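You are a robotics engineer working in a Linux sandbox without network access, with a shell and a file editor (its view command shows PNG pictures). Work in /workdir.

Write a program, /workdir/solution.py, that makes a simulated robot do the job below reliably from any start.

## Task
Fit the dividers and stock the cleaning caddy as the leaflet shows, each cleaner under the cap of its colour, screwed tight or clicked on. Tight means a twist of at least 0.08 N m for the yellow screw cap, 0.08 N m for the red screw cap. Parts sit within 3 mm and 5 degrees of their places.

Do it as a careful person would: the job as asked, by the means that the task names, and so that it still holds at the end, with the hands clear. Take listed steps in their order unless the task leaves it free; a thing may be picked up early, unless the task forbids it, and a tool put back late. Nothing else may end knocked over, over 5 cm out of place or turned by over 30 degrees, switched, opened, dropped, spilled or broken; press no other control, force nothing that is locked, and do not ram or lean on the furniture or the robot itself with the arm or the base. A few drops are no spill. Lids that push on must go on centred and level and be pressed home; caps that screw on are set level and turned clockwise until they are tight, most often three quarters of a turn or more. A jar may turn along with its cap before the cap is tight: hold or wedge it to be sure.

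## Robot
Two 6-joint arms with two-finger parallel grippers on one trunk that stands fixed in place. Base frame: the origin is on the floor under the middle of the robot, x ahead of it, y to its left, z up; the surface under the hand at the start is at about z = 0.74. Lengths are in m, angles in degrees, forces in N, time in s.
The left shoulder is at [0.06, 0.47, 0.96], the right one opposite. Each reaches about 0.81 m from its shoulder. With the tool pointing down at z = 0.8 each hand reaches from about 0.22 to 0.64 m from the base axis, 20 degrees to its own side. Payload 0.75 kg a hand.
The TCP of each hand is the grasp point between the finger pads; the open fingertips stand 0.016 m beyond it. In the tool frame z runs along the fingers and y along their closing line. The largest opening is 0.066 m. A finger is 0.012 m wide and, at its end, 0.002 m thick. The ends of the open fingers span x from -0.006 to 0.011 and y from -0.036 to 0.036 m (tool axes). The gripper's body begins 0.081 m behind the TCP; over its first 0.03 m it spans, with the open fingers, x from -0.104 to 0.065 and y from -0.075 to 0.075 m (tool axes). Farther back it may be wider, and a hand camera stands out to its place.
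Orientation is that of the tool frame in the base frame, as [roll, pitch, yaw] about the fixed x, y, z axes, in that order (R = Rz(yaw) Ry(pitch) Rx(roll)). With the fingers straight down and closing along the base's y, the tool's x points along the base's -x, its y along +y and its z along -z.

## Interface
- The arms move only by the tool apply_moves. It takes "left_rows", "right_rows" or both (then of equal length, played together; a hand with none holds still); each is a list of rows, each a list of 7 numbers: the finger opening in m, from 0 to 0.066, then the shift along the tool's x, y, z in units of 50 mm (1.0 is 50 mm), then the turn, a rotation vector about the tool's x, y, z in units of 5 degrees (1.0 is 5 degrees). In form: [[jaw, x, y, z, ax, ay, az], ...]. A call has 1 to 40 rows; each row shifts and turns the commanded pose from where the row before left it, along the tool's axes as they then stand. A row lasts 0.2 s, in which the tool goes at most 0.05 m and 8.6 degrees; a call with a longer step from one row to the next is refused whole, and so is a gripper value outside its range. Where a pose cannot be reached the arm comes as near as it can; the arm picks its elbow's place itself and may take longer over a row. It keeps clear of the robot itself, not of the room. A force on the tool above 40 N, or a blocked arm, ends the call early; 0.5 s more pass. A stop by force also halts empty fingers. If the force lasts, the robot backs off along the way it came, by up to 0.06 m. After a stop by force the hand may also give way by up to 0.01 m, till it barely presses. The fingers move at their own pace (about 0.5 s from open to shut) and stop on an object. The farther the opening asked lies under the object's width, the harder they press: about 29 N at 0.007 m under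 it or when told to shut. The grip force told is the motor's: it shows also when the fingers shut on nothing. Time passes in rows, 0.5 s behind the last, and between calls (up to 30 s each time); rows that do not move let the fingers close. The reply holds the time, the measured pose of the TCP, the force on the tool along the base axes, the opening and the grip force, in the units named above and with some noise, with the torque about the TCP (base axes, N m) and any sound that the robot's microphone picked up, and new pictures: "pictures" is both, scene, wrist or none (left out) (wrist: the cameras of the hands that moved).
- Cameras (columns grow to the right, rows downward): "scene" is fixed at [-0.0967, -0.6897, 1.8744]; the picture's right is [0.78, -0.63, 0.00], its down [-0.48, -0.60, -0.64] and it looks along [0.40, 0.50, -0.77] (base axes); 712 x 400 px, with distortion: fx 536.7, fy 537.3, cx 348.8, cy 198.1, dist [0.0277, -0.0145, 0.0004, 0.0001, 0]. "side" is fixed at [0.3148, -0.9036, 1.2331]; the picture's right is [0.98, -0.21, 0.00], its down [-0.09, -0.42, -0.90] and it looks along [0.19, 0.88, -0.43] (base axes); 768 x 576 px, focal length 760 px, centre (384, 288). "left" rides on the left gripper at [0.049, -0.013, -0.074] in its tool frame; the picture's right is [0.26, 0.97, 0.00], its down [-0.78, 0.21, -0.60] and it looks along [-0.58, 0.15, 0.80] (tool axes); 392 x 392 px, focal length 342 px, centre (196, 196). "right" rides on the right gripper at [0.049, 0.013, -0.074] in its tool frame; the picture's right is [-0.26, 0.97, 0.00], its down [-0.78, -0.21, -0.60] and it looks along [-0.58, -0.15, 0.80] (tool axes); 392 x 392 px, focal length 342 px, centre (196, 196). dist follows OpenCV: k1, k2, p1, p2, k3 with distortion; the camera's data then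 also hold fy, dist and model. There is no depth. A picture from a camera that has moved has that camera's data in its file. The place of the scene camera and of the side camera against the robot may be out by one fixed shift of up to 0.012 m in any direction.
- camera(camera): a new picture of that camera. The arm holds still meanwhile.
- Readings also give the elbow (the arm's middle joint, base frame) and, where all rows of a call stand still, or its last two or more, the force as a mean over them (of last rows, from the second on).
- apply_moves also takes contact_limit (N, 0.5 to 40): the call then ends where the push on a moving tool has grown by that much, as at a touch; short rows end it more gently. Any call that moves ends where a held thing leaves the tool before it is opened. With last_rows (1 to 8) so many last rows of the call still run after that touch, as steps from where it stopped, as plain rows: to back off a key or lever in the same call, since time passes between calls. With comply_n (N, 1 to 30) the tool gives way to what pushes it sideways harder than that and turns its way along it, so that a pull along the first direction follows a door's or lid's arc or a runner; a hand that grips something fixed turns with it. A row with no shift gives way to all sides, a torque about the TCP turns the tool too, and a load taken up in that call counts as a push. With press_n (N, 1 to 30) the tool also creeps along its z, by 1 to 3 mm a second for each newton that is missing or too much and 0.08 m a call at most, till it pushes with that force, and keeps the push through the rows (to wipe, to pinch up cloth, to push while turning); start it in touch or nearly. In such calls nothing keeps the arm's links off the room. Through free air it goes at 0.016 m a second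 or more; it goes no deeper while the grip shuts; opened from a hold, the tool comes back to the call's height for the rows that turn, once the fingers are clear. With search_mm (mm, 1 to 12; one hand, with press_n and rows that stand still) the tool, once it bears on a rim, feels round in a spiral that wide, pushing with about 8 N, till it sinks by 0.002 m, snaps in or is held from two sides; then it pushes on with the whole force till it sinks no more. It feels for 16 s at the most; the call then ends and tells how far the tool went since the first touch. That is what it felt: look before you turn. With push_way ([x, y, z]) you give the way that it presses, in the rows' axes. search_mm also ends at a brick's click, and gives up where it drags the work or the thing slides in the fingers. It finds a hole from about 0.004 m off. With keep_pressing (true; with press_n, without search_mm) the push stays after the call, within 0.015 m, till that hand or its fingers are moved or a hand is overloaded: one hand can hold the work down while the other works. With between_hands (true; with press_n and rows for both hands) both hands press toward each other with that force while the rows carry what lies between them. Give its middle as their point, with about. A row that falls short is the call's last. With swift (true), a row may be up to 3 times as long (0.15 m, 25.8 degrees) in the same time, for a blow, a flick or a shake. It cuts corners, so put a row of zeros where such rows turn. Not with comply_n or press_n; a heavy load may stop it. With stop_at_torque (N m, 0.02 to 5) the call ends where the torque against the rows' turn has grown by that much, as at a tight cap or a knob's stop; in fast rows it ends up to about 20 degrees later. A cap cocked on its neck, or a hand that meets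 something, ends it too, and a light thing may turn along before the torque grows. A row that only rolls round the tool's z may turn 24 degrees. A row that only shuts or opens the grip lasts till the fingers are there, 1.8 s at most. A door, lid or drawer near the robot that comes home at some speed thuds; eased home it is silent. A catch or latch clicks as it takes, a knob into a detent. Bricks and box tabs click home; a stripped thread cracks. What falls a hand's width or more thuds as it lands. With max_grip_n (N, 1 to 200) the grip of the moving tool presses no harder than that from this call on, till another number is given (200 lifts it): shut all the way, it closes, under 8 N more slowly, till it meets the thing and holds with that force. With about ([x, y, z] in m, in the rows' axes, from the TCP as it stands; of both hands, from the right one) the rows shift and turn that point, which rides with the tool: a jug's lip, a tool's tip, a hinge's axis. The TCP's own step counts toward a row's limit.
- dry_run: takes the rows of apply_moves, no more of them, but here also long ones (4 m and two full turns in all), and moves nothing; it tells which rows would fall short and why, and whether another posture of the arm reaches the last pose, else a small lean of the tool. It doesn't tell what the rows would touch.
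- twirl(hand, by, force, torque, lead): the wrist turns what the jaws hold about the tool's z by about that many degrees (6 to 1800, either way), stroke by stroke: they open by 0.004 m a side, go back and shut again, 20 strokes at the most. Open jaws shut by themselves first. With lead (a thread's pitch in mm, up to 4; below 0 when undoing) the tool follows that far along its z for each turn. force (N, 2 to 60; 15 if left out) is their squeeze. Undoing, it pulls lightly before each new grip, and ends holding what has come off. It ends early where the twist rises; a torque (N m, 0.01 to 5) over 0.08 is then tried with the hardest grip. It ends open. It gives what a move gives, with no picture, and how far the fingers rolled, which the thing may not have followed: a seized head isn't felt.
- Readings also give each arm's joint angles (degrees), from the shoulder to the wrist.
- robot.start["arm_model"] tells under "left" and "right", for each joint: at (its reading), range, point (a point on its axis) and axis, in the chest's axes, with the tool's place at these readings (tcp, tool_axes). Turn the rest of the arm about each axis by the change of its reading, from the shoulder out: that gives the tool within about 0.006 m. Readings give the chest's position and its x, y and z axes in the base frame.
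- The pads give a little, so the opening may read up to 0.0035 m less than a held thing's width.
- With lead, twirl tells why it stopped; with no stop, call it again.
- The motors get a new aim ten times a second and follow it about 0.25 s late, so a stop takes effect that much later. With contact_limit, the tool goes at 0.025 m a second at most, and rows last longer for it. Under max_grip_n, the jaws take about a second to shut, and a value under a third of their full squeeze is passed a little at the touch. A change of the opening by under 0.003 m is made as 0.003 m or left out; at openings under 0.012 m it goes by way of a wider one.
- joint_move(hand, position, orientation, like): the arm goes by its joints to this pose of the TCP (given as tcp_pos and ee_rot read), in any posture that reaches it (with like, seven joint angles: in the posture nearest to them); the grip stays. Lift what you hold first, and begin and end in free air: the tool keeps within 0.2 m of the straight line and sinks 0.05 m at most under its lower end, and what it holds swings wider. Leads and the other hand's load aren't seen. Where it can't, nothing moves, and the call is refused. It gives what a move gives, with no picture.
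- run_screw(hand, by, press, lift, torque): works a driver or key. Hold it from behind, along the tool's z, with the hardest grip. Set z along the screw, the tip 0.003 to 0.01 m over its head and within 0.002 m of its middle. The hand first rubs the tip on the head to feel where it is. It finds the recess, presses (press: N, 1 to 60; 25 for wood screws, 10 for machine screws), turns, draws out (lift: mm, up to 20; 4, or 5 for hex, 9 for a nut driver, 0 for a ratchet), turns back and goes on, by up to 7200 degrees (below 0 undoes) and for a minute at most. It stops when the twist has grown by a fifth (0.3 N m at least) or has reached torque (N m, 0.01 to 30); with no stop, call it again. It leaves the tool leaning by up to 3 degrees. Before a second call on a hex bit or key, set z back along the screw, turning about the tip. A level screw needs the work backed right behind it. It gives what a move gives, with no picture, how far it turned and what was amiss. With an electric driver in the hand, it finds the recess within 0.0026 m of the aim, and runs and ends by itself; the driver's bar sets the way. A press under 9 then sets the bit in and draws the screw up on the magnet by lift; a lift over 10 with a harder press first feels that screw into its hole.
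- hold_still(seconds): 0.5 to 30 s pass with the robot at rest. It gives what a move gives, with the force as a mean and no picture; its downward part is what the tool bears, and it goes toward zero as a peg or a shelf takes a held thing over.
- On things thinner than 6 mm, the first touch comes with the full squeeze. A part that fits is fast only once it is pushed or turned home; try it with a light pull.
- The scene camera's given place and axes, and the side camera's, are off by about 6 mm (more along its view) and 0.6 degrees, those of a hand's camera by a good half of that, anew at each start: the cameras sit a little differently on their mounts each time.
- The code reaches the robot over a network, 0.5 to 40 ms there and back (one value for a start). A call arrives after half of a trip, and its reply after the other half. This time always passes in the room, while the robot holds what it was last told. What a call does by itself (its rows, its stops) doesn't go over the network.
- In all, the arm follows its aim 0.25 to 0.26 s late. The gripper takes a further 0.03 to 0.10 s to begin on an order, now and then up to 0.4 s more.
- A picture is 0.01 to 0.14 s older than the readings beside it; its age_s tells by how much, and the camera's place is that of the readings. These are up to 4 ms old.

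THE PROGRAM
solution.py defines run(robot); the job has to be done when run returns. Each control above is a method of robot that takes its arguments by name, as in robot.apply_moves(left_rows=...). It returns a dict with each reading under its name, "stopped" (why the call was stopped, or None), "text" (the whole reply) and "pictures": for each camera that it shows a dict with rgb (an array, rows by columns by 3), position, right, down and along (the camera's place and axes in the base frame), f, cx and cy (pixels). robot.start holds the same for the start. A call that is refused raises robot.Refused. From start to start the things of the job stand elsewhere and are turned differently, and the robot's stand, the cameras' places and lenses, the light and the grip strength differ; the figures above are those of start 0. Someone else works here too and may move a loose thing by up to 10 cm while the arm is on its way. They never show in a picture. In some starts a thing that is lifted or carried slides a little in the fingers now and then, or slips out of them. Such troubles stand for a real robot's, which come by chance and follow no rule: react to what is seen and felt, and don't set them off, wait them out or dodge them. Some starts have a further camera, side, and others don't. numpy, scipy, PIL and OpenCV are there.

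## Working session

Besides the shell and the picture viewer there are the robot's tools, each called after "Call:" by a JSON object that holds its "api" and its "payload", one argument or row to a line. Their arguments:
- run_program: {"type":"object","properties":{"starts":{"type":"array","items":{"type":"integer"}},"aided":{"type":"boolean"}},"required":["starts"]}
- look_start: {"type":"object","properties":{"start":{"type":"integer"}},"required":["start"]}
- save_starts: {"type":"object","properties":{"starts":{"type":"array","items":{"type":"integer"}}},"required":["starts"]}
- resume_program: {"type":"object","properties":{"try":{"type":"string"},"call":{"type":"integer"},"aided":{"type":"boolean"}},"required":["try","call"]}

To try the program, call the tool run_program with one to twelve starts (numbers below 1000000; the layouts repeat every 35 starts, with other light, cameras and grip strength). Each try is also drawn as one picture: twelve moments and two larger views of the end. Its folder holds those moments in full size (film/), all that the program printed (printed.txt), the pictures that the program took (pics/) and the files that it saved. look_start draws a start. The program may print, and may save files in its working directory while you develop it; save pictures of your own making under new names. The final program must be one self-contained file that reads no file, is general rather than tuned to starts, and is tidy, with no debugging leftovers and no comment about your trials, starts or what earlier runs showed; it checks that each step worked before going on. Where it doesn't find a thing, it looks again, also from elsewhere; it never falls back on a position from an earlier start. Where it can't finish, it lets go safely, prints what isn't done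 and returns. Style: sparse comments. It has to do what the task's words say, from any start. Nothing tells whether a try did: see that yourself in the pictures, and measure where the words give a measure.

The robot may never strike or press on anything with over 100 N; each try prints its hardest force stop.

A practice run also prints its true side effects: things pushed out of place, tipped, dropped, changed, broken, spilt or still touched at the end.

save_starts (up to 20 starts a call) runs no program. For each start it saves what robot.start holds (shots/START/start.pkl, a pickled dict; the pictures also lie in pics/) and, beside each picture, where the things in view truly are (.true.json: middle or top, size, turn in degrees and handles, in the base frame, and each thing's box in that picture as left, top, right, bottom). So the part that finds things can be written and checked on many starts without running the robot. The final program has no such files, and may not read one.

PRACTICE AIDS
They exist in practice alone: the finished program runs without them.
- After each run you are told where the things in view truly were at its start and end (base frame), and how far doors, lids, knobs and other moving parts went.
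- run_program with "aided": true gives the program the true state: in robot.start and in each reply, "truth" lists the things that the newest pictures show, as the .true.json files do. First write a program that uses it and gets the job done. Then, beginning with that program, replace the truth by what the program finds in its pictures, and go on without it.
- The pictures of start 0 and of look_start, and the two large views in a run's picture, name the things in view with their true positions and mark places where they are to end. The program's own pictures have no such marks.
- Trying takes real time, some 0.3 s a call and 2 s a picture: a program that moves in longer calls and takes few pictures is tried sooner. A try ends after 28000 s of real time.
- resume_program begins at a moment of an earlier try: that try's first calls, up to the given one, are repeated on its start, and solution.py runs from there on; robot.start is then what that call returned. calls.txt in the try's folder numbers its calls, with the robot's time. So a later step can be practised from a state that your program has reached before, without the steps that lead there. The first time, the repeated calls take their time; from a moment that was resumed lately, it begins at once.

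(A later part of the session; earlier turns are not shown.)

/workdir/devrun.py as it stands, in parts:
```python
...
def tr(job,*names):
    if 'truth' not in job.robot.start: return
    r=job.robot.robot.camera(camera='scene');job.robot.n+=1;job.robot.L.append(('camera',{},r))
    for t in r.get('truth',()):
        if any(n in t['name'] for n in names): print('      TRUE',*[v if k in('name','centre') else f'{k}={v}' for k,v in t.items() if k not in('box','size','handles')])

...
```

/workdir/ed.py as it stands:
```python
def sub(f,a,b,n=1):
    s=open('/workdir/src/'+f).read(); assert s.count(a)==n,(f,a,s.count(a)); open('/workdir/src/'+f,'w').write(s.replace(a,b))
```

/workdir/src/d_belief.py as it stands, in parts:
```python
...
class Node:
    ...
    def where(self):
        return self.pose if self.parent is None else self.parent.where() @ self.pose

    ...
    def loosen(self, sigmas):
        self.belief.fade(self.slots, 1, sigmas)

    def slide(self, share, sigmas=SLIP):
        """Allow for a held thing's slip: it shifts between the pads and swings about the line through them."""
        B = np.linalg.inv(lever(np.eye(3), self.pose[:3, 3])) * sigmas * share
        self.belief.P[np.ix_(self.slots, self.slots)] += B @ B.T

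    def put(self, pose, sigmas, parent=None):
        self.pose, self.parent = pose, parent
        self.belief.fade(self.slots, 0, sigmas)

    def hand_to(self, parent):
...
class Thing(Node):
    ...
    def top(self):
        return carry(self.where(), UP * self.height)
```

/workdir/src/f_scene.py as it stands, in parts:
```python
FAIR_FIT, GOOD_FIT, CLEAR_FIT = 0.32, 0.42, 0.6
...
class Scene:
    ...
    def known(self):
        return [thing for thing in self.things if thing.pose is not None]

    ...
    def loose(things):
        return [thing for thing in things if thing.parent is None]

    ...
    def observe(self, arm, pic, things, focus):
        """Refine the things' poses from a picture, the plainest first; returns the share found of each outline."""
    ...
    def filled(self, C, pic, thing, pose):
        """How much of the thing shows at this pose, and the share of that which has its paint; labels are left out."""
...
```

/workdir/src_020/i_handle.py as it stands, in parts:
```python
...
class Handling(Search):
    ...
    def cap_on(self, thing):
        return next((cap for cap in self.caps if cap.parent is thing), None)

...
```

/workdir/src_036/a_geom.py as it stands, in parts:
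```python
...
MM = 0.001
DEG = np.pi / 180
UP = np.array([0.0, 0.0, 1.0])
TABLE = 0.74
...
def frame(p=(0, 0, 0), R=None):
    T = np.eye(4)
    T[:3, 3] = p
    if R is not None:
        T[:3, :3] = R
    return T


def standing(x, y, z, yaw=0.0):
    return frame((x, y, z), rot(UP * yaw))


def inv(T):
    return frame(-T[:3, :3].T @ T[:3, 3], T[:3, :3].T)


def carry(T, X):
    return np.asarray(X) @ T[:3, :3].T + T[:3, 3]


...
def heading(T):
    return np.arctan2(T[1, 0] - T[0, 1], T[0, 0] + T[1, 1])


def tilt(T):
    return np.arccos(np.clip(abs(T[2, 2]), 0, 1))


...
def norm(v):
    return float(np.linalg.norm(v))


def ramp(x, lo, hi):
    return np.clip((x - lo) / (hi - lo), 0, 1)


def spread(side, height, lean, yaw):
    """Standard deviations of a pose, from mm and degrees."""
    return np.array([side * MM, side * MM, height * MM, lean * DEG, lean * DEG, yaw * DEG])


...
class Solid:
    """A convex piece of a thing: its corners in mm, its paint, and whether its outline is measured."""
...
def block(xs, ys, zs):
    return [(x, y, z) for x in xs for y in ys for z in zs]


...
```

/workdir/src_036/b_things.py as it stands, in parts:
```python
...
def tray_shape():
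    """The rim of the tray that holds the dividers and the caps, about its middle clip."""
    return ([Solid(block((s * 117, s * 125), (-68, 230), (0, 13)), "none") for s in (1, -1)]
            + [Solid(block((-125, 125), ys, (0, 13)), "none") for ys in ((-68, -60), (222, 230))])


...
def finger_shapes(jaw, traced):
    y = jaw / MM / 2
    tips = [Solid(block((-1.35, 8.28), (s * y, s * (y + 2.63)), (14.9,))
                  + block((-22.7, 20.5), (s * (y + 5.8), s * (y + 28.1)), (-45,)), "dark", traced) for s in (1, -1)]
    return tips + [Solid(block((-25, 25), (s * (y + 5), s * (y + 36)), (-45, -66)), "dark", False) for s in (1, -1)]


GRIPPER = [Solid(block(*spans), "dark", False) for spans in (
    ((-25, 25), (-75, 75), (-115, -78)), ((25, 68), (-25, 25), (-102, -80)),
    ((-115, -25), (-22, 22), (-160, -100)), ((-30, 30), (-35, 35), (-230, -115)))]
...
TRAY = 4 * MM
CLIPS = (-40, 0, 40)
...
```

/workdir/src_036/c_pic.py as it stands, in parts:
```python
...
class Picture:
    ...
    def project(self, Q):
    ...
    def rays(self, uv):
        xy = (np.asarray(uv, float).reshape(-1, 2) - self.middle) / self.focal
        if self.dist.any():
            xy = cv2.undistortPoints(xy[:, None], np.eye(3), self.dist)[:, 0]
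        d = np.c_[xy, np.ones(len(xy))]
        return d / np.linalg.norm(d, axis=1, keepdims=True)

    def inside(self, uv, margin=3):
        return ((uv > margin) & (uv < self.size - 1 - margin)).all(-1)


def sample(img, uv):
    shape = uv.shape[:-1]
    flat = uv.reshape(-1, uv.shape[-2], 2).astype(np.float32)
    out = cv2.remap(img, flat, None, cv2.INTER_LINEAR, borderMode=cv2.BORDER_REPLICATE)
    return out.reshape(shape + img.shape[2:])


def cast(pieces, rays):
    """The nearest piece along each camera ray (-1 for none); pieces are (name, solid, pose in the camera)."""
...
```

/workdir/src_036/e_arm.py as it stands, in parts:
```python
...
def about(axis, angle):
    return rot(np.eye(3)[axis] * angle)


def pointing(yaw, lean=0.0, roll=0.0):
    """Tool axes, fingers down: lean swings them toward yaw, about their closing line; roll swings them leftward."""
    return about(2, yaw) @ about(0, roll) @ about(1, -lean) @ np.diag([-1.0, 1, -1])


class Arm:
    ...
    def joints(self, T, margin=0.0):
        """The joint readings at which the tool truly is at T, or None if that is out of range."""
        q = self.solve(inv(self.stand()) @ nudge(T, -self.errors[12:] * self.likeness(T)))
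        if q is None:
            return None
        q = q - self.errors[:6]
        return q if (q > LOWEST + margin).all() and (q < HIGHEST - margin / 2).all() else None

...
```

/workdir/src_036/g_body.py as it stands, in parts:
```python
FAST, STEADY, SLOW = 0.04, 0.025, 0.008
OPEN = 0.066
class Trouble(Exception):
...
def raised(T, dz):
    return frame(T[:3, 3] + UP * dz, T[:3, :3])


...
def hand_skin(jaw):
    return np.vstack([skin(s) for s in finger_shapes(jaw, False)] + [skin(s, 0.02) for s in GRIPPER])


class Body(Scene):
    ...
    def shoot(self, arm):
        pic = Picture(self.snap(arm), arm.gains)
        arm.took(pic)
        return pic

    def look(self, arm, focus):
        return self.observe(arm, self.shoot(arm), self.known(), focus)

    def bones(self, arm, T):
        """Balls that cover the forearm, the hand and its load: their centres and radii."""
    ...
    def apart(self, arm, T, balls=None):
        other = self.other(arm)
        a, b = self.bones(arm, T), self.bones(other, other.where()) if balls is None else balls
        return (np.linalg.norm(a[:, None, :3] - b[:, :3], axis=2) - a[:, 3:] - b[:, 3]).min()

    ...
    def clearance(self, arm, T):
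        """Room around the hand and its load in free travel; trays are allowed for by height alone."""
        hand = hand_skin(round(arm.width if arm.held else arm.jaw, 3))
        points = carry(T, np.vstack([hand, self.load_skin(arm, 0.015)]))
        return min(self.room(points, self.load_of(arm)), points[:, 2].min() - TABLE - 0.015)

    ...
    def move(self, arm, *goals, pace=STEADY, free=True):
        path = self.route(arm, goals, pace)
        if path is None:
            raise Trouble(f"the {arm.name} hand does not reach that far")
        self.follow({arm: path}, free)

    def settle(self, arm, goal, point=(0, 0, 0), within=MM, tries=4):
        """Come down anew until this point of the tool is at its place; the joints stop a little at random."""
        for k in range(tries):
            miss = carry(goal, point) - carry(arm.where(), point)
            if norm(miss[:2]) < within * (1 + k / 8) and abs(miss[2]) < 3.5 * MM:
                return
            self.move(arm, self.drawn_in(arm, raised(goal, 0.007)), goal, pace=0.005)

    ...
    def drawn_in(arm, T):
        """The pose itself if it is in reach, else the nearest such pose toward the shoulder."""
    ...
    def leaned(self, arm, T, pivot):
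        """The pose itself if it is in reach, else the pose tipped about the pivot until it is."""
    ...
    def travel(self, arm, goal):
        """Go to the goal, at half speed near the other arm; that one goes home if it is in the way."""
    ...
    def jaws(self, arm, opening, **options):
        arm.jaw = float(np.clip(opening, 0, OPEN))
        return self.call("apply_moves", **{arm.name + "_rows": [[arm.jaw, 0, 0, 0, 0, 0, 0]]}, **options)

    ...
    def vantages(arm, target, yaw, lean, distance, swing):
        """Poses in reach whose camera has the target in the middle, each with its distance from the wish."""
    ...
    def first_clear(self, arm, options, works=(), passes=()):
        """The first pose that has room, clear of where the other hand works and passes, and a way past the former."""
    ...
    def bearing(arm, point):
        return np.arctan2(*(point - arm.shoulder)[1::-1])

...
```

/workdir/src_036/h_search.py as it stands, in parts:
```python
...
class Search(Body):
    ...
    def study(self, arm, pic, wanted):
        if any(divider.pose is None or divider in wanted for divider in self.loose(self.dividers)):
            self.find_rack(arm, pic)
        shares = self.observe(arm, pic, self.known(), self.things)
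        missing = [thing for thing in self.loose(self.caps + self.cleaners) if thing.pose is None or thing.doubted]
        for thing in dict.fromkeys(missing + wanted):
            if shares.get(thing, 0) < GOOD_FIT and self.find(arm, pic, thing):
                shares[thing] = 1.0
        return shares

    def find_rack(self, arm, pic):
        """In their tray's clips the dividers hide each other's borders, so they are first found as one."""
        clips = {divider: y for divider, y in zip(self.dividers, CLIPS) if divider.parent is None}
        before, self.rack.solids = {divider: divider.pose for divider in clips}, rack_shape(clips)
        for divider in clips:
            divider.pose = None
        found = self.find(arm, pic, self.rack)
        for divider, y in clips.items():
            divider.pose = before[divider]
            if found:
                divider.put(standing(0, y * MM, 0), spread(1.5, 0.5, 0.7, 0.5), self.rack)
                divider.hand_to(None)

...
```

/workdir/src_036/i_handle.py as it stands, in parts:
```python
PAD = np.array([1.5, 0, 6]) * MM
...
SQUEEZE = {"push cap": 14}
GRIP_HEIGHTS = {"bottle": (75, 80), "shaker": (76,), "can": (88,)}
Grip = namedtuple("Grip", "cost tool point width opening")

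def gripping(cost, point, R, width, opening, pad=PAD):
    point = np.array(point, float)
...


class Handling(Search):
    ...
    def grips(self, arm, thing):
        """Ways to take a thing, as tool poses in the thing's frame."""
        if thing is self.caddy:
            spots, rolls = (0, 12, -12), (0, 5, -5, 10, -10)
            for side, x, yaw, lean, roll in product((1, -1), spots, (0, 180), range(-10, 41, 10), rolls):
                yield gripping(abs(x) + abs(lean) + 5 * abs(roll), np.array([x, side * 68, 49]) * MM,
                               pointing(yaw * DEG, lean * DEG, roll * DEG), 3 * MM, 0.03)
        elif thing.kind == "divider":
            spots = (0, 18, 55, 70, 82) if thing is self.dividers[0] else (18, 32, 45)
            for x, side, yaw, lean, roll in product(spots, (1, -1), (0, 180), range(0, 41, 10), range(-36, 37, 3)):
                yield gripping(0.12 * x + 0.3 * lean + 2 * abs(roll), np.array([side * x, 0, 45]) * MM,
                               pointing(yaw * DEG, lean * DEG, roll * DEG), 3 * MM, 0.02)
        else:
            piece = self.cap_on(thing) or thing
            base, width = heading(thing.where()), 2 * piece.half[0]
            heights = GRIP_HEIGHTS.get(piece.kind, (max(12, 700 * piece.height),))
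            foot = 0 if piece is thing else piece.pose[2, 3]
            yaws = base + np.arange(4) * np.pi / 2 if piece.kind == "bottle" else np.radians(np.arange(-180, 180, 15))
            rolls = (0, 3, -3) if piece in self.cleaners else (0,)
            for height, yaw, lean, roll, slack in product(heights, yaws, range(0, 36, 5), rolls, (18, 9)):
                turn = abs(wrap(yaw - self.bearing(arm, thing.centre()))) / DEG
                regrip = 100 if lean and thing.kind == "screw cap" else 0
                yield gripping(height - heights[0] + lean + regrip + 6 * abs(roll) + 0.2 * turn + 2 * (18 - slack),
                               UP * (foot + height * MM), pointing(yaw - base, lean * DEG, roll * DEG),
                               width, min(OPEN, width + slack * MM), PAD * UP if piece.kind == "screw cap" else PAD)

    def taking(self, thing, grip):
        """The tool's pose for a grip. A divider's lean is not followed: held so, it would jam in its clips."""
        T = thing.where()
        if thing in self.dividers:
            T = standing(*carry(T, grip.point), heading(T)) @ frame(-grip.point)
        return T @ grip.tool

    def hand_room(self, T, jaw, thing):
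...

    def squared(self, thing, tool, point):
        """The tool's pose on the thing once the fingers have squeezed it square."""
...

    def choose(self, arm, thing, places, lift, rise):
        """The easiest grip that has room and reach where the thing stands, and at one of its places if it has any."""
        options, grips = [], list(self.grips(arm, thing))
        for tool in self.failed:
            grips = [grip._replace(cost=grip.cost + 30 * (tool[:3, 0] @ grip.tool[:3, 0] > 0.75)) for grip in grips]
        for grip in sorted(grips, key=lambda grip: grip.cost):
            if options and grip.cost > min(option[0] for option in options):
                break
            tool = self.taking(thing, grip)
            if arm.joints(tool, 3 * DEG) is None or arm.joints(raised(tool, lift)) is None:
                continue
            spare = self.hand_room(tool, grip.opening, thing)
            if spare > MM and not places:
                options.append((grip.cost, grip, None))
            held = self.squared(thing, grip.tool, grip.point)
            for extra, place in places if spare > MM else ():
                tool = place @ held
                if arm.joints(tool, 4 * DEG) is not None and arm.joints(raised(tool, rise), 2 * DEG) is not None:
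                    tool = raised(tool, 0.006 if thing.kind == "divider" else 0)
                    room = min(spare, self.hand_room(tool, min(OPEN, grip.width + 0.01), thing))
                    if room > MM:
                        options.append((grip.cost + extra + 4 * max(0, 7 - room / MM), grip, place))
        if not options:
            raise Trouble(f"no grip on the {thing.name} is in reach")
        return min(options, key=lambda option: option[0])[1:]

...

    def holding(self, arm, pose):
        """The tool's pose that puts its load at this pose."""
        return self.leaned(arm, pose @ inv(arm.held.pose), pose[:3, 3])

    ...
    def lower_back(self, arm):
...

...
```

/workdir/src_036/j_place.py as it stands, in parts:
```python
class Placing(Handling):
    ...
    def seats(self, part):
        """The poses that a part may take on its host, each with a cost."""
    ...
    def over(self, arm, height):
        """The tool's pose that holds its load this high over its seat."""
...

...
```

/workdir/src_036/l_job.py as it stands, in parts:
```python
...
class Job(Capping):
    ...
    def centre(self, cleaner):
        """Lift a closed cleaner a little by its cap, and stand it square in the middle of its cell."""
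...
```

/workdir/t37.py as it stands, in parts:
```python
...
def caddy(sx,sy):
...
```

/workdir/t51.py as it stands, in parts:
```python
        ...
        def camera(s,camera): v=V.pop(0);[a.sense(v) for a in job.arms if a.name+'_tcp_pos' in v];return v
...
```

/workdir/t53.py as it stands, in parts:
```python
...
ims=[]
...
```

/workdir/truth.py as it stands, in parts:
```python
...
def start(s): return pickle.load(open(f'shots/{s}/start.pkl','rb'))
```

View /workdir/v/m.png

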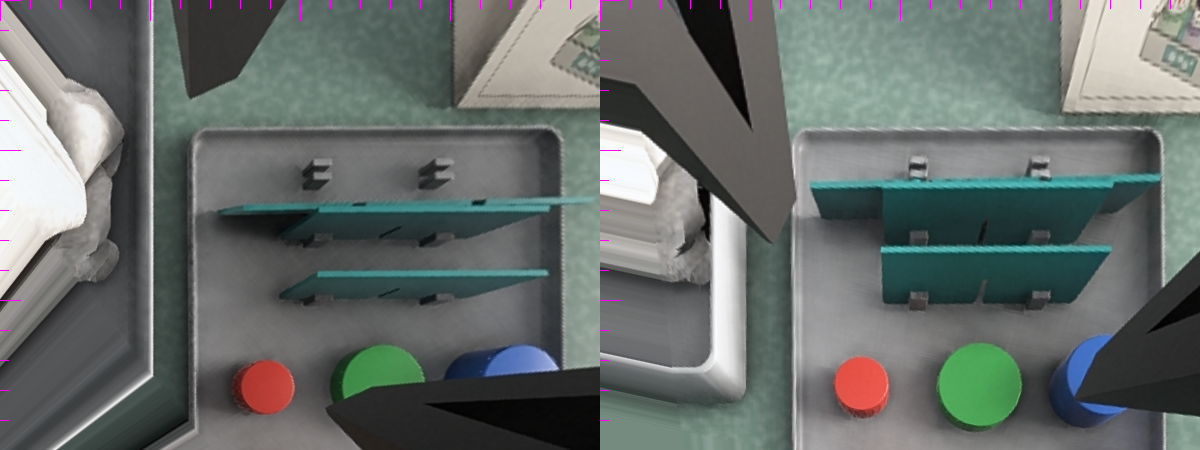

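```bash
cd /workdir && echo "print([v.camera[:3,3]*1e3 for v in views]);c=views[0].camera[:3,3];print('tub',(c[2]-(c[2]-.754)*(.321-c[1])/(.347-c[1])-TABLE))" >> t53.py && python3 t53.py; cat > src/jj_retrieve.py <<'E'
View = namedtuple("View", "pic camera rays depths votes")
MEETING = np.array([0.42, -0.03, 0.93])


def covered(view, divider, middles, axes):
    """For each of many poses of a divider, which of a view's rays meet it before anything else."""
    half = np.float32([*divider.half, divider.height / 2])[:, None]
    back = np.float32(axes).transpose(0, 2, 1)
    slope = 1 / (back @ view.rays.T + 1e-12)
    cross, slab = back @ np.float32(middles - view.camera[:3, 3])[..., None] * slope, half * np.abs(slope)
    return (cross - slab).max(1) < np.minimum((cross + slab).min(1), view.depths)


def lowest(divider, middles, axes):
    return middles[..., 2] - np.abs(axes[..., 2, :]) @ [*divider.half, divider.height / 2]


def tipped(divider, pose, angle):
    return pose @ frame(divider.middle, about(0, angle)) @ frame(-divider.middle)


class Retrieving(Placing):
    """Getting a divider back that has slipped out and may have fallen over."""

    def view(self, arm, dividers):
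        """Rays in and around a picture's teal, each with a vote on whether it meets one of these dividers."""
        pic, names = self.shoot(arm), [divider.name for divider in dividers]
        self.observe(arm, pic, [thing for thing in self.known() if thing not in dividers], [self.caddy])
        C, teal = arm.camera.where(), ramp(pic.paint["teal"], 0.15, 0.6)
        uv = np.argwhere(cv2.dilate(np.uint8(cv2.blur(teal, (5, 5)) > 0.7), np.ones((31, 31))))[:, ::-1]
        uv = np.random.default_rng(0).permutation(uv)[:3000]
        pieces = [piece for piece in self.pieces(C) if piece[0] not in names]
        which, depths = cast(pieces, pic.rays(uv))
        votes = (teal - (1 - teal) * (1 - 0.7 * pic.paint["none"]))[uv[:, 1], uv[:, 0]]
        votes[np.array([piece[1].paint for piece in pieces] + ["none"])[which] == "teal"] = 0
        return View(pic, C, np.float32(pic.rays(uv) @ C[:3, :3].T), np.float32(depths + 4 * MM), votes)

    def carve(self, views, start, rounds):
        """Move the first divider freely, and the others with their tray, until they cover the teal best."""
        (divider, *racked), rng = start, np.random.default_rng(0)
        sigmas = np.r_[np.array([15, 10, 10, 5, 5]) * MM, np.array([15, 6, 6, 1.5]) * DEG]
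        mean, scatter = np.zeros(9), np.eye(9)
        for _ in range(rounds):
            draws = mean + np.vstack([np.zeros(9), rng.normal(size=(160, 9))]) @ scatter.T
            steps = draws * sigmas
            middles = carry(start[divider], divider.middle + steps[:, :3])
            axes = start[divider][:3, :3] @ Rotation.from_rotvec(steps[:, 5:8]).as_matrix()
            shifts, turns = np.insert(steps[:, 3:5], 2, 0, 1), Rotation.from_rotvec(steps[:, 8:] * UP).as_matrix()
            poses = [(divider, middles, axes)] + [
                (other, carry(start[other], other.middle) + shifts, turns @ start[other][:3, :3]) for other in racked]
            scores = sum(np.any([covered(view, *pose) for pose in poses], 0) @ view.votes for view in views)
            scores /= sum(np.maximum(view.votes, 0).sum() for view in views) + 1
            if divider.parent is None:  # it rests on something
                foot = lowest(divider, middles, axes) - TABLE
                scores -= 10 * np.maximum(0, -foot) + 2 * np.maximum(0, foot - 0.018)
            order = np.argsort(-scores)
            moves = draws[order[:24]] - mean
            mean, scatter = mean + moves.mean(0), np.linalg.cholesky(moves.T @ moves / 32 + 0.2 * scatter @ scatter.T)
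        return scores[order[0]], {each: frame(p[order[0]], R[order[0]]) @ frame(-each.middle) for each, p, R in poses}

    def rough_places(self, views, divider, racked):
        """Where a divider was last, and where the views show teal that the other dividers do not account for."""
        yield divider.where()
        points = np.zeros((0, 2))
        for view in views:
            spare = (view.votes > 0.5) & (view.rays[:, 2] < -0.3)
            for other in racked:
                spare &= ~covered(view, other, other.centre()[None], other.pose[None, :3, :3])[0]
            drop = (TABLE + 0.025 - view.camera[2, 3]) / view.rays[spare, 2:]
            points = np.vstack([points, view.camera[:2, 3] + view.rays[spare, :2] * drop])
        if len(points) > 50 and divider.parent is None:
            points = points[np.argsort(np.linalg.norm(points - np.median(points, 0), axis=1))[:len(points) * 9 // 10]]
            along = np.linalg.eigh(np.cov(points.T))[1][:, 1]
            yield standing(*points.mean(0), TABLE, np.arctan2(along[1], along[0]))

    def best_carving(self, views, divider, racked):
        """Try many leans, at first on few rays and with mild penalties."""
        few = [View(*view[:2], view.rays[::4], view.depths[::4], np.maximum(view.votes[::4], -0.4)) for view in views]
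        starts = [{divider: tipped(divider, place, lean * DEG), **{other: other.pose for other in racked}}
                  for place in self.rough_places(views, divider, racked) for lean in range(-60, 91, 30)]
        rough = sorted((self.carve(few, start, 12) for start in starts), key=lambda found: -found[0])
        return max((self.carve(views, poses, 20) for _, poses in rough[:3]), key=lambda found: found[0])[1]

    def slot_mark(self, views, divider, pose):
        """How much a divider's slots stand out from its face, if it has this pose."""
        slots, heights = ((-34.5, 34.5), (34, 39, 44, 49)) if divider is self.dividers[0] else ((0,), (7, 12, 17, 22))
        marks = [0.1]
        for view, x, z in product(views, slots, heights):
            Q = carry(inv(view.camera) @ pose, MM * np.array(block(x + np.arange(-10, 11), (0,), (z,))))
            uv, distance = view.pic.project(Q), np.linalg.norm(Q, axis=1)
            facing = abs(pose[:3, 1] @ view.camera[:3, :3] @ Q[10]) / distance[10]
            depths = cast(self.pieces(view.camera, divider), Q / distance[:, None])[1]
            if facing > 0.3 and (view.pic.inside(uv) & (depths > distance)).all():
                colour = sample(view.pic.colour, uv[None])[0]
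                face = np.median(colour, 0)
                marks.append(np.linalg.norm(colour[5:-5] - face, axis=1).max() / (norm(face) + 10))
        print('   slot marks',np.array(marks))  # dbg
        return np.median(marks)

    def locate(self, arm, divider):
        """Work out from several sides how a divider lies or is held; its borders are lost among the other teal."""
        racked, views = [] if divider.parent else self.racked(), []
        for turn in (40, 0, -35, -70):
            target, arm.jaw = divider.centre(), OPEN
            places = self.vantages(arm, target, self.bearing(arm, target) + turn * DEG, 0, 0.29, 60)
            self.travel(arm, self.first_clear(arm, places, [self.other(arm).where()]))
            views.append(self.view(arm, [divider, *racked]))
        for each, pose in self.best_carving(views, divider, racked).items():
            if each in racked[:1]:
                self.rack.pose = pose @ inv(each.pose) @ self.rack.pose
            holder = each.parent
            each.put(inv(arm.where()) @ pose, spread(2, 2, 1.5, 1.5), arm)
            each.hand_to(holder)
        T = divider.where()
        votes = np.concatenate([v.votes[covered(v, divider, divider.centre()[None], T[None, :3, :3])[0]] for v in views])
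        print('   located',divider.centre()/MM,'up',T[:3,2],'along',T[:3,0],len(votes),votes.sum(),np.abs(votes).sum()); tr(self,'divider')  # dbg
        if votes.sum() < max(100, 0.6 * np.abs(votes).sum()):
            raise Trouble(f"the {divider.name} cannot be made out")
        standing_up = divider.parent is None and abs(T[2, 2]) > 0.5
        if T[2, 2] < 0 if standing_up else (self.slot_mark(views, divider, tipped(divider, T, np.pi))
                                            > self.slot_mark(views, divider, T)):
            divider.pose = tipped(divider, divider.pose, np.pi)
            print('   flipped')  # dbg

    @staticmethod
    def edge_grips(divider):
        """Ways to pinch a lying divider from edge to edge, with the fingertips no lower than what it lies on."""
        T = divider.where()
        floor = min(TABLE + TRAY, lowest(divider, divider.centre(), T[:3, :3])) - 1.5 * MM
        spots = [end * (divider.half[0] - inset * MM) for end in (1, -1) for inset in (9, 28, 46)]
        for x, yaw, lean, roll in product(spots, (0, np.pi), range(0, 31, 6), range(-30, 31, 5)):
            edges = carry(T, [(x, 0, 0), (x, 0, divider.height)])
            R = pointing(np.arctan2(T[1, 0], T[0, 0]) + yaw, lean * DEG, roll * DEG)
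            skewed, width, depth = np.abs((edges[1] - edges[0]) @ R)
            tool = frame(edges.mean(0) - R @ (PAD - UP * depth / 2), R)
            back = max(0, floor - carry(tool, MM * np.array(block((-1, 8), (-33, 33), (15,))))[:, 2].min()) / -R[2, 2]
            if back < 7.5 * MM and depth < 0.7 * width:
                cost = 0.3 * lean + (0.1 * abs(x) + depth + 3 * back + 3 * skewed) / MM
                yield Grip(cost, inv(T) @ tool @ frame(-back * UP), divider.middle + (x, 0, 0), width, OPEN)

    def pick_up(self, arm, divider, grip):
        """Lift a divider by a grip that will not do for fitting it."""
        self.reach_for(arm, divider, grip)
        self.jaws(arm, 0, max_grip_n=200)
        if arm.width < MM:
            self.failed.append(grip.tool)
            raise Trouble(f"the fingers missed the {divider.name}")
        divider.hand_to(arm)
        arm.held, arm.gripped, divider.seat = divider, 0, None  # it may swing round and still be held
        self.move(arm, self.drawn_in(arm, raised(arm.where(), 0.06)), pace=SLOW)

    def offers(self, giver):
        """Poses in free air at which a hand can hold its load out to the other."""
        for x, yaw, lean, roll in product((0, -0.06), range(-180, 180, 20), (0, 20, 40, -20), range(-60, 61, 15)):
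            R = pointing(yaw * DEG, lean * DEG, roll * DEG)
            T = frame(MEETING + (x, 0, -x) - R @ carry(giver.held.pose, giver.held.middle), R)
            if giver.joints(T, 8 * DEG) is not None:
                yield T

    def meeting(self, giver):
        """The giver's pose, and the taker's grip and place, for which the two hands slant the least."""
        divider, taker, grips = giver.held, self.other(giver), []
        places = [(cost, self.caddy.where() @ seat) for cost, seat in self.seats(divider)]
        for grip in self.grips(taker, divider):
            points = carry(divider.pose @ grip.tool, hand_skin(grip.opening)) if abs(grip.tool[2, 1]) < DEG else ()
            if len(points) and min(solid.distance(points) for solid in finger_shapes(OPEN, False) + GRIPPER) > 0.02:
                grips += self.placings(taker, divider, grip, places, DIVIDER_RISE, 0.01)[:1]
        options = [(grip.cost + max(tilt(T), tilt(T @ divider.pose @ grip.tool)) / DEG, T, grip, place)
                   for T in self.offers(giver) for _, grip, place in grips]
        for _, T, grip, place in sorted(options, key=lambda option: option[0]):
            tool = T @ divider.pose @ grip.tool
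            hover = self.backed(divider, tool, STAND_OFF)
            if (all(taker.joints(P, 8 * DEG) is not None for P in (tool, hover))
                    and min(self.clearance(giver, T), self.clearance(taker, tool)) > 0.03
                    and self.apart(taker, hover, self.bones(giver, T)) > 0.035):
                print('   meeting',tilt(T)/DEG,tilt(tool)/DEG,grip.point/MM,giver.joints(T)/DEG,taker.joints(tool)/DEG)  # dbg
                return T, grip, place
        raise Trouble(f"the hands cannot pass the {divider.name}")

    def hand_over(self, giver):
        """Pass a divider to the other hand, which takes it by its top."""
        divider, taker = giver.held, self.other(giver)
        self.travel(giver, min(self.offers(giver), key=lambda T: 4 * tilt(T) + norm(giver.joints(T) - giver.q)))
        self.locate(taker, divider)
        offer, grip, place = self.meeting(giver)
        self.travel(giver, offer)
        divider.loosen(spread(4, 4, 1, 1))
        self.look(taker, [divider])
        self.grasp(taker, divider, grip)
        giver.held, divider.seat = None, inv(self.caddy.where()) @ place
        self.jaws(giver, giver.width + 0.02)
        self.move(giver, self.drawn_in(giver, self.backed(divider, giver.where(), STAND_OFF)), pace=SLOW)
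        self.jaws(giver, OPEN)
E
python3 - <<'E'
from ed import sub
sub('i_handle.py','''Grip = namedtuple(''','''DIVIDER_RISE, STAND_OFF = 0.086, 0.07
Grip = namedtuple(''')
sub('i_handle.py','''            for x, side, yaw, lean, roll in product(spots, (1, -1), (0, 180), range(0, 41, 10), range(-36, 37, 3)):
                yield gripping(0.12 * x + 0.3 * lean + 2 * abs(roll), np.array([side * x, 0, 45]) * MM,
                               pointing(yaw * DEG, lean * DEG, roll * DEG), 3 * MM, 0.02)
''','''            rolls, opening = range(-36, 37, 3), 0.02
            if thing.fallen:
                spots, rolls, opening = (*spots, thing.half[0] / MM - 9), range(-25, 26, 5), 0.028
            for x, side, yaw, lean, roll in product(spots, (1, -1), (0, 180), range(0, 41, 10), rolls):
                yield gripping(0.12 * x + 0.3 * lean + 2 * abs(roll), np.array([side * x, 0, 45]) * MM,
                               pointing(yaw * DEG, lean * DEG, roll * DEG), 3 * MM, opening)
''')
sub('i_handle.py','''        if thing in self.dividers:
            T = standing(*carry(T, grip.point), heading(T)) @ frame(-grip.point)
        return T @ grip.tool
''','''        if thing in self.dividers and tilt(T) < (8 if thing.fallen else 90) * DEG:
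            T = standing(*carry(T, grip.point), heading(T)) @ frame(-grip.point)
        return T @ grip.tool

    @staticmethod
    def backed(thing, tool, distance):
        """The tool on its way to a grip: above it, or back along the fingers if the thing may lie aslant."""
        return tool @ frame(-distance * UP) if thing.fallen else raised(tool, distance)
''')
s=open('src/i_handle.py').read()
a=s.index('    def choose(');b=s.index('    def holding(')
s=s[:a]+'''    def too_low(self, tool):
        """Whether the hand's body comes near the tray, or near whatever stands beside the tray."""
        points = carry(inv(self.rack.pose) @ tool, np.vstack([solid.verts for solid in GRIPPER]))
        return (points[:, 2] < np.where((np.abs(points[:, :2]) < 0.135).all(1), 0.025, 0.075)).any()

    def placings(self, arm, thing, grip, places, rise, spare):
        """The places at which a grip has room and reach, each as (cost, grip, place)."""
        options, held = [], self.squared(thing, grip.tool, grip.point)
        for extra, place in places:
            tool = place @ held
            if arm.joints(tool, 4 * DEG) is not None and arm.joints(raised(tool, rise), 2 * DEG) is not None:
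                tool = raised(tool, 0.006 if thing.kind == "divider" else 0)
                room = min(spare, self.hand_room(tool, min(OPEN, grip.width + 0.01), thing))
                if room > MM:
                    options.append((grip.cost + extra + 4 * max(0, 7 - room / MM), grip, place))
        return options

    def easiest(self, arm, thing, grips, places, lift, rise):
        """The easiest grip that has room and reach where the thing stands, and at one of its places if it has any."""
        options = []
        for tool in self.failed:
            grips = [grip._replace(cost=grip.cost + 30 * (tool[:3, 0] @ grip.tool[:3, 0] > 0.75)) for grip in grips]
        for grip in sorted(grips, key=lambda grip: grip.cost):
            if options and grip.cost > min(option[0] for option in options):
                break
            tool = self.taking(thing, grip)
            if arm.joints(tool, 3 * DEG) is None or arm.joints(raised(tool, lift)) is None:
                continue
            spare = 0 if thing.fallen and self.too_low(tool) else self.hand_room(tool, grip.opening, thing)
            if spare > MM:
                options += self.placings(arm, thing, grip, places, rise, spare) if places else [(grip.cost, grip, None)]
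        return min(options, key=lambda option: option[0])[1:] if options else None

    def choose(self, arm, thing, places, lift, rise):
        choice = self.easiest(arm, thing, self.grips(arm, thing), places, lift, rise)
        if choice is None:
            raise Trouble(f"no grip on the {thing.name} is in reach")
        return choice

    def reach_for(self, arm, thing, grip):
        """Look at a thing from close by and bring the open fingers down around it."""
        hover = STAND_OFF if thing.fallen else max(thing.height - grip.point[2], 0.008) + 0.03
        arm.jaw = OPEN
        self.travel(arm, self.drawn_in(arm, self.backed(thing, self.taking(thing, grip), hover)))
        thing.loosen(spread(2, 0.2, 1.5 if thing.kind == "divider" else 0, 1))
        pic = self.shoot(arm)
        shares = self.observe(arm, pic, self.known(), [thing])
        seen = max(shares.get(thing, 0), shares.get(self.cap_on(thing), 0)) > GOOD_FIT
        if len(self.failed) > 1 or thing.fallen:  # in poor light, or among its like, its paint has to do
            seen = seen or self.filled(arm.camera.where(), pic, thing, thing.where())[1] > 0.7
        self.failed.append(grip.tool)
        if not seen:
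            raise Trouble(f"the {thing.name} is not where it was")
        arm.jaw = grip.opening
        tool = self.leaned(arm, self.taking(thing, grip), carry(thing.where(), grip.point))
        self.move(arm, self.drawn_in(arm, self.backed(thing, tool, hover - 0.014)), pace=SLOW)
        self.move(arm, tool, pace=SLOW)
        if arm.where()[2, 3] > tool[2, 3] + (0.004 if arm.force[2] > 15 else 0.009):
            raise Trouble(f"the fingers do not come down around the {thing.name}")
        self.settle(arm, tool, within=2.5 * MM, tries=0 if thing.parent in self.arms else 2)
        self.failed.pop()
        return tool

    def grasp(self, arm, thing, grip):
        tool = self.reach_for(arm, thing, grip)
        if thing.kind == "divider":  # tip it about its foot, or it would lever its tray along
            arm.jaw, foot = 0.009, carry(inv(tool) @ thing.where(), grip.point * (1, 1, 0.2))
            self.move(arm, tool @ frame((0, foot[1], 0)), pace=SLOW)
        self.jaws(arm, 0, max_grip_n=SQUEEZE.get((self.cap_on(thing) or thing).kind, 200))
        if not grip.width - 5 * MM < arm.width < grip.width + 6 * MM or arm.width < MM:
            raise Trouble(f"the fingers missed the {thing.name}")
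        thing.origin = thing.where()
        thing.hand_to(arm)
        thing.pose = inv(self.squared(thing, inv(thing.pose), grip.point))
        arm.held, arm.gripped = thing, min(arm.width, grip.width)
        thing.slide(1, spread(1.5, 1.5, 0.1 if self.cap_on(thing) else 0.6 if thing in self.cleaners else 2, 1.5))

    def pick(self, arm, thing, grip, lift):
        on_tray = thing.parent is None
        self.grasp(arm, thing, grip)
        for other in self.loose(self.things) if on_tray else ():  # the tray may have shifted
            if other is not self.caddy and (other in self.cleaners) == (thing in self.cleaners):
                other.loosen(spread(6, 0, 0, 2) if thing.kind == "divider" else spread(1, 0, 0, 0.3))
        lifted = self.drawn_in(arm, raised(arm.where(), lift))
        self.move(arm, lifted, pace=0.015)
        if thing in self.dividers and arm.where()[2, 3] < lifted[2, 3] - 0.014:
            self.failed.append(grip.tool)
            self.lower_back(arm)
            raise Trouble(f"the {thing.name} sticks")

'''+s[b:]
open('src/i_handle.py','w').write(s)
sub('b_things.py','''    """The rim of the tray that holds the dividers and the caps, about its middle clip."""
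    return ([Solid(block((s * 117, s * 125), (-68, 230), (0, 13)), "none") for s in (1, -1)]
            + [Solid(block((-125, 125), ys, (0, 13)), "none") for ys in ((-68, -60), (222, 230))])
''','''    """The rim and the clips of the tray that holds the dividers and the caps, about its middle pair of clips."""
    return ([Solid(block((s * 117, s * 125), (-68, 230), (0, 13)), "none") for s in (1, -1)]
            + [Solid(block((-125, 125), ys, (0, 13)), "none") for ys in ((-68, -60), (222, 230))]
            + [Solid(block((s * 34, s * 46), (y - 6, y + 6), (0, 12)), "none") for s in (1, -1) for y in CLIPS])
''')
sub('h_search.py','for divider in self.loose(self.dividers)):','for divider in self.racked()):')
sub('h_search.py','CLIPS) if divider.parent is None}','CLIPS) if divider in self.racked()}')
E
diff <(sed -n '/def pick/,/def holding/p' src_036/i_handle.py) /dev/null | head -0; sed -n '48,122p;200,250p' src/l_job.py; sed -n 84,96p src/j_place.py
```

```text
[array([413.79, 225.48, 1064.78]), array([391.40,  51.06, 1015.72]), array([508.93, 364.35, 1064.31])]
tub 0.0804917339598461
            self.watch(caddy)
        raise Trouble("the caddy is not at the work place")

    def slide_tray(self, shift):
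        """Slide the tray of dividers and caps, with the fingers astride its nearest divider."""
        arm, handle, load = self.left, self.dividers[2], self.loose(self.dividers + self.caps)
        grip, _ = self.choose(arm, handle, [], 0.03, 0.03)
        tool = frame(shift + 0.006 * shift / norm(shift)) @ self.reach_for(arm, handle, grip)
        arm.jaw = 0.012
        self.move(arm, self.leaned(arm, tool, tool[:3, 3]), pace=0.005, free=False)
        self.rack.pose = frame(shift) @ self.rack.pose
        for thing in load:
            thing.doubted = True
            if thing in self.dividers:
                thing.put(frame(shift) @ thing.pose, spread(6, 1, 2, 4))
        self.jaws(arm, 0.026)
        self.back_off(arm, 0.05)
        for thing in load:
            if thing.doubted:
                self.seek(arm, thing)

    def bring_in_reach(self, divider):
        """Draw the tray nearer if a slanted grip would jam a divider in its clips; slide it back for the last."""
        arm, last = self.left, self.dividers[2]
        upright = [grip.tool for grip in self.grips(arm, divider) if abs(grip.tool[2, 1]) < 10 * DEG]
        for _ in range(3):
            T, beyond = divider.where(), 0
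            away = T[:3, 1] * (1, 1, 0) * np.sign((T[:3, 3] - arm.shoulder) @ T[:3, 1])
            while beyond < 0.1 and all(arm.joints(frame(-beyond * away) @ T @ G, 3 * DEG) is None for G in upright):
                beyond += 0.003
            drawn = (self.tray_place - last.centre()) @ away
            if divider is not last and beyond > 0.01:
                self.slide_tray(-(0.7 * beyond + 0.008) * away)
            elif divider is last and drawn > 0.035:
                self.slide_tray((drawn - 0.02) * away)
            else:
                return

    def lead_in(self, divider):
        """Dip one end into its guide, clear of the wall, and slide it up to the wall so that the other end clears."""
        end, seat = np.sign(inv(divider.pose)[0, 3]) or 1, self.caddy.where() @ divider.seat
        poses = [frame((end * along, 0, height), about(1, end * dip / divider.half[0]))
                 for height, along, dip in MM * np.array([(72, -3.5, 6), (58, -3.5, 6), (58, 2, 6), (47, 2.5, 3)])]
        return [self.holding(self.left, seat @ pose) for pose in poses]

    def fit_divider(self, divider):
        arm = self.left
        if divider.origin is None:
            self.bring_in_reach(divider)
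        if not self.seated(divider):
            self.take(arm, divider, 0.04, 0.086)
            self.bring(arm, 0.086)
            self.line_up(arm, 0.072, 1.8 * MM)
            for height, way in ((0.042, self.lead_in(divider)), (0.022, ()), (0.004, ())):
                self.move(arm, *way, self.over(arm, height), pace=0.004, free=False)
                self.caddy.loosen(spread(2 if way else 1, 0, 0, 0.7))
                divider.slide(0.25)
                self.watch(divider)
                print('   off',self.off(divider,divider.seat)/U)  # dbg
                off = self.off(divider, divider.seat)
                if off[2] > height + 0.01 or norm(off[3:5]) > 3.5 * DEG:
                    raise Trouble(f"the {divider.name} does not go down")
            self.let_go(arm, self.caddy)
            divider.put(divider.seat, spread(1, 2.5, 1.2, 0.7), self.caddy)
            self.watch(divider)
            print('   END off',self.off(divider,divider.seat)/U)  # dbg
            if not self.seated(divider):
                raise Trouble(f"the {divider.name} is not down in its place")
        divider.put(divider.seat, spread(0.4, 0.3, 0.4, 0.2), self.caddy)
        divider.fast = True

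    def seated(self, divider):
        """Its ends are hidden by the walls, which also hold them: what counts is its height and its face."""
        if divider.seat is None or divider.parent in self.arms:
            return False
        if thing in self.cleaners and not self.cap_on(thing) and arm.width > 5 * MM:
            slid = thing.height - 0.007 - carry(inv(thing.pose), TIP)[2]
            thing.pose, arm.gripped = thing.pose @ frame(-slid * UP), arm.width
            thing.slide(1)
            if thing.where()[2, 3] > TABLE + TRAY + 0.012:
                return
        print(f"the {thing.name} slipped out")
        arm.held = None
        thing.hand_to(None)
        self.stand(thing, TABLE if thing is self.caddy else TABLE + TRAY, spread(10, 2, 0.2, 10))

    def come_clear(self):
        """Let go of what has slipped or was missed, and raise both hands."""
        for arm in self.arms:
            if arm.slipped():
                self.after_slip(arm)
        for arm in self.arms:
            if arm.held is None:
                self.jaws(arm, arm.width + 0.011)
            self.back_off(arm, 0.03 if arm.where()[2, 3] > 0.88 else 0.06)
            if arm.held is None:
                self.jaws(arm, OPEN)

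    def recover(self, thing, afresh):
        """Find the thing and its host again; afresh, a held thing is first put back for a new grip."""
        self.come_clear()
        for arm in self.arms if afresh else ():
            if arm.held:
                self.put_back(arm)
            self.belief.fade(arm.slots[:12], 1, ARM_ERRORS / 3)
        for lost in dict.fromkeys([self.caddy, self.host(thing), thing]):
            if not any(lost.rides_on(arm) for arm in self.arms) and not (lost.parent and self.cap_on(lost)):
                self.seek(self.hand_for(lost), lost)
        if thing is not self.caddy and not self.at_bench(4) and not any(map(self.in_cell, self.cleaners)):
            if self.right.held in self.cleaners:
                self.put_back(self.right)
            self.fetch_caddy(self.caddy)

    def attempt(self, step, thing):
        self.sides, self.failed = [], []
        for k in range(ATTEMPTS):
            try:
                if k:
                    self.recover(thing, afresh=k % 3 == 0)
                step(thing)
                return True
            except (Trouble, np.linalg.LinAlgError) as trouble:
                print(f"trouble: {trouble}")
                tr(self,thing.name.split()[0])  # dbg
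        return False

                raise Trouble(f"the {thing.name} is not seen where it should be")

    def take(self, arm, part, lift, rise):
        """Pick a part up, unless it is in the hand already, by a grip that also suits its seat."""
        if arm.held is None:
            T = self.host(part).where()
            grip, place = self.choose(arm, part, [(cost, T @ seat) for cost, seat in self.seats(part)], lift, rise)
            print('grip',part.name,grip.point/MM,'cost %.0f'%grip.cost,Rotation.from_matrix((part.where()@grip.tool)[:3,:3]).as_euler('xyz',degrees=True))  # dbg
            part.seat = inv(T) @ place
            self.pick(arm, part, grip, lift)

    def bring(self, arm, rise, sweep=()):
        part, tool = arm.held, self.over(arm, 0)
```

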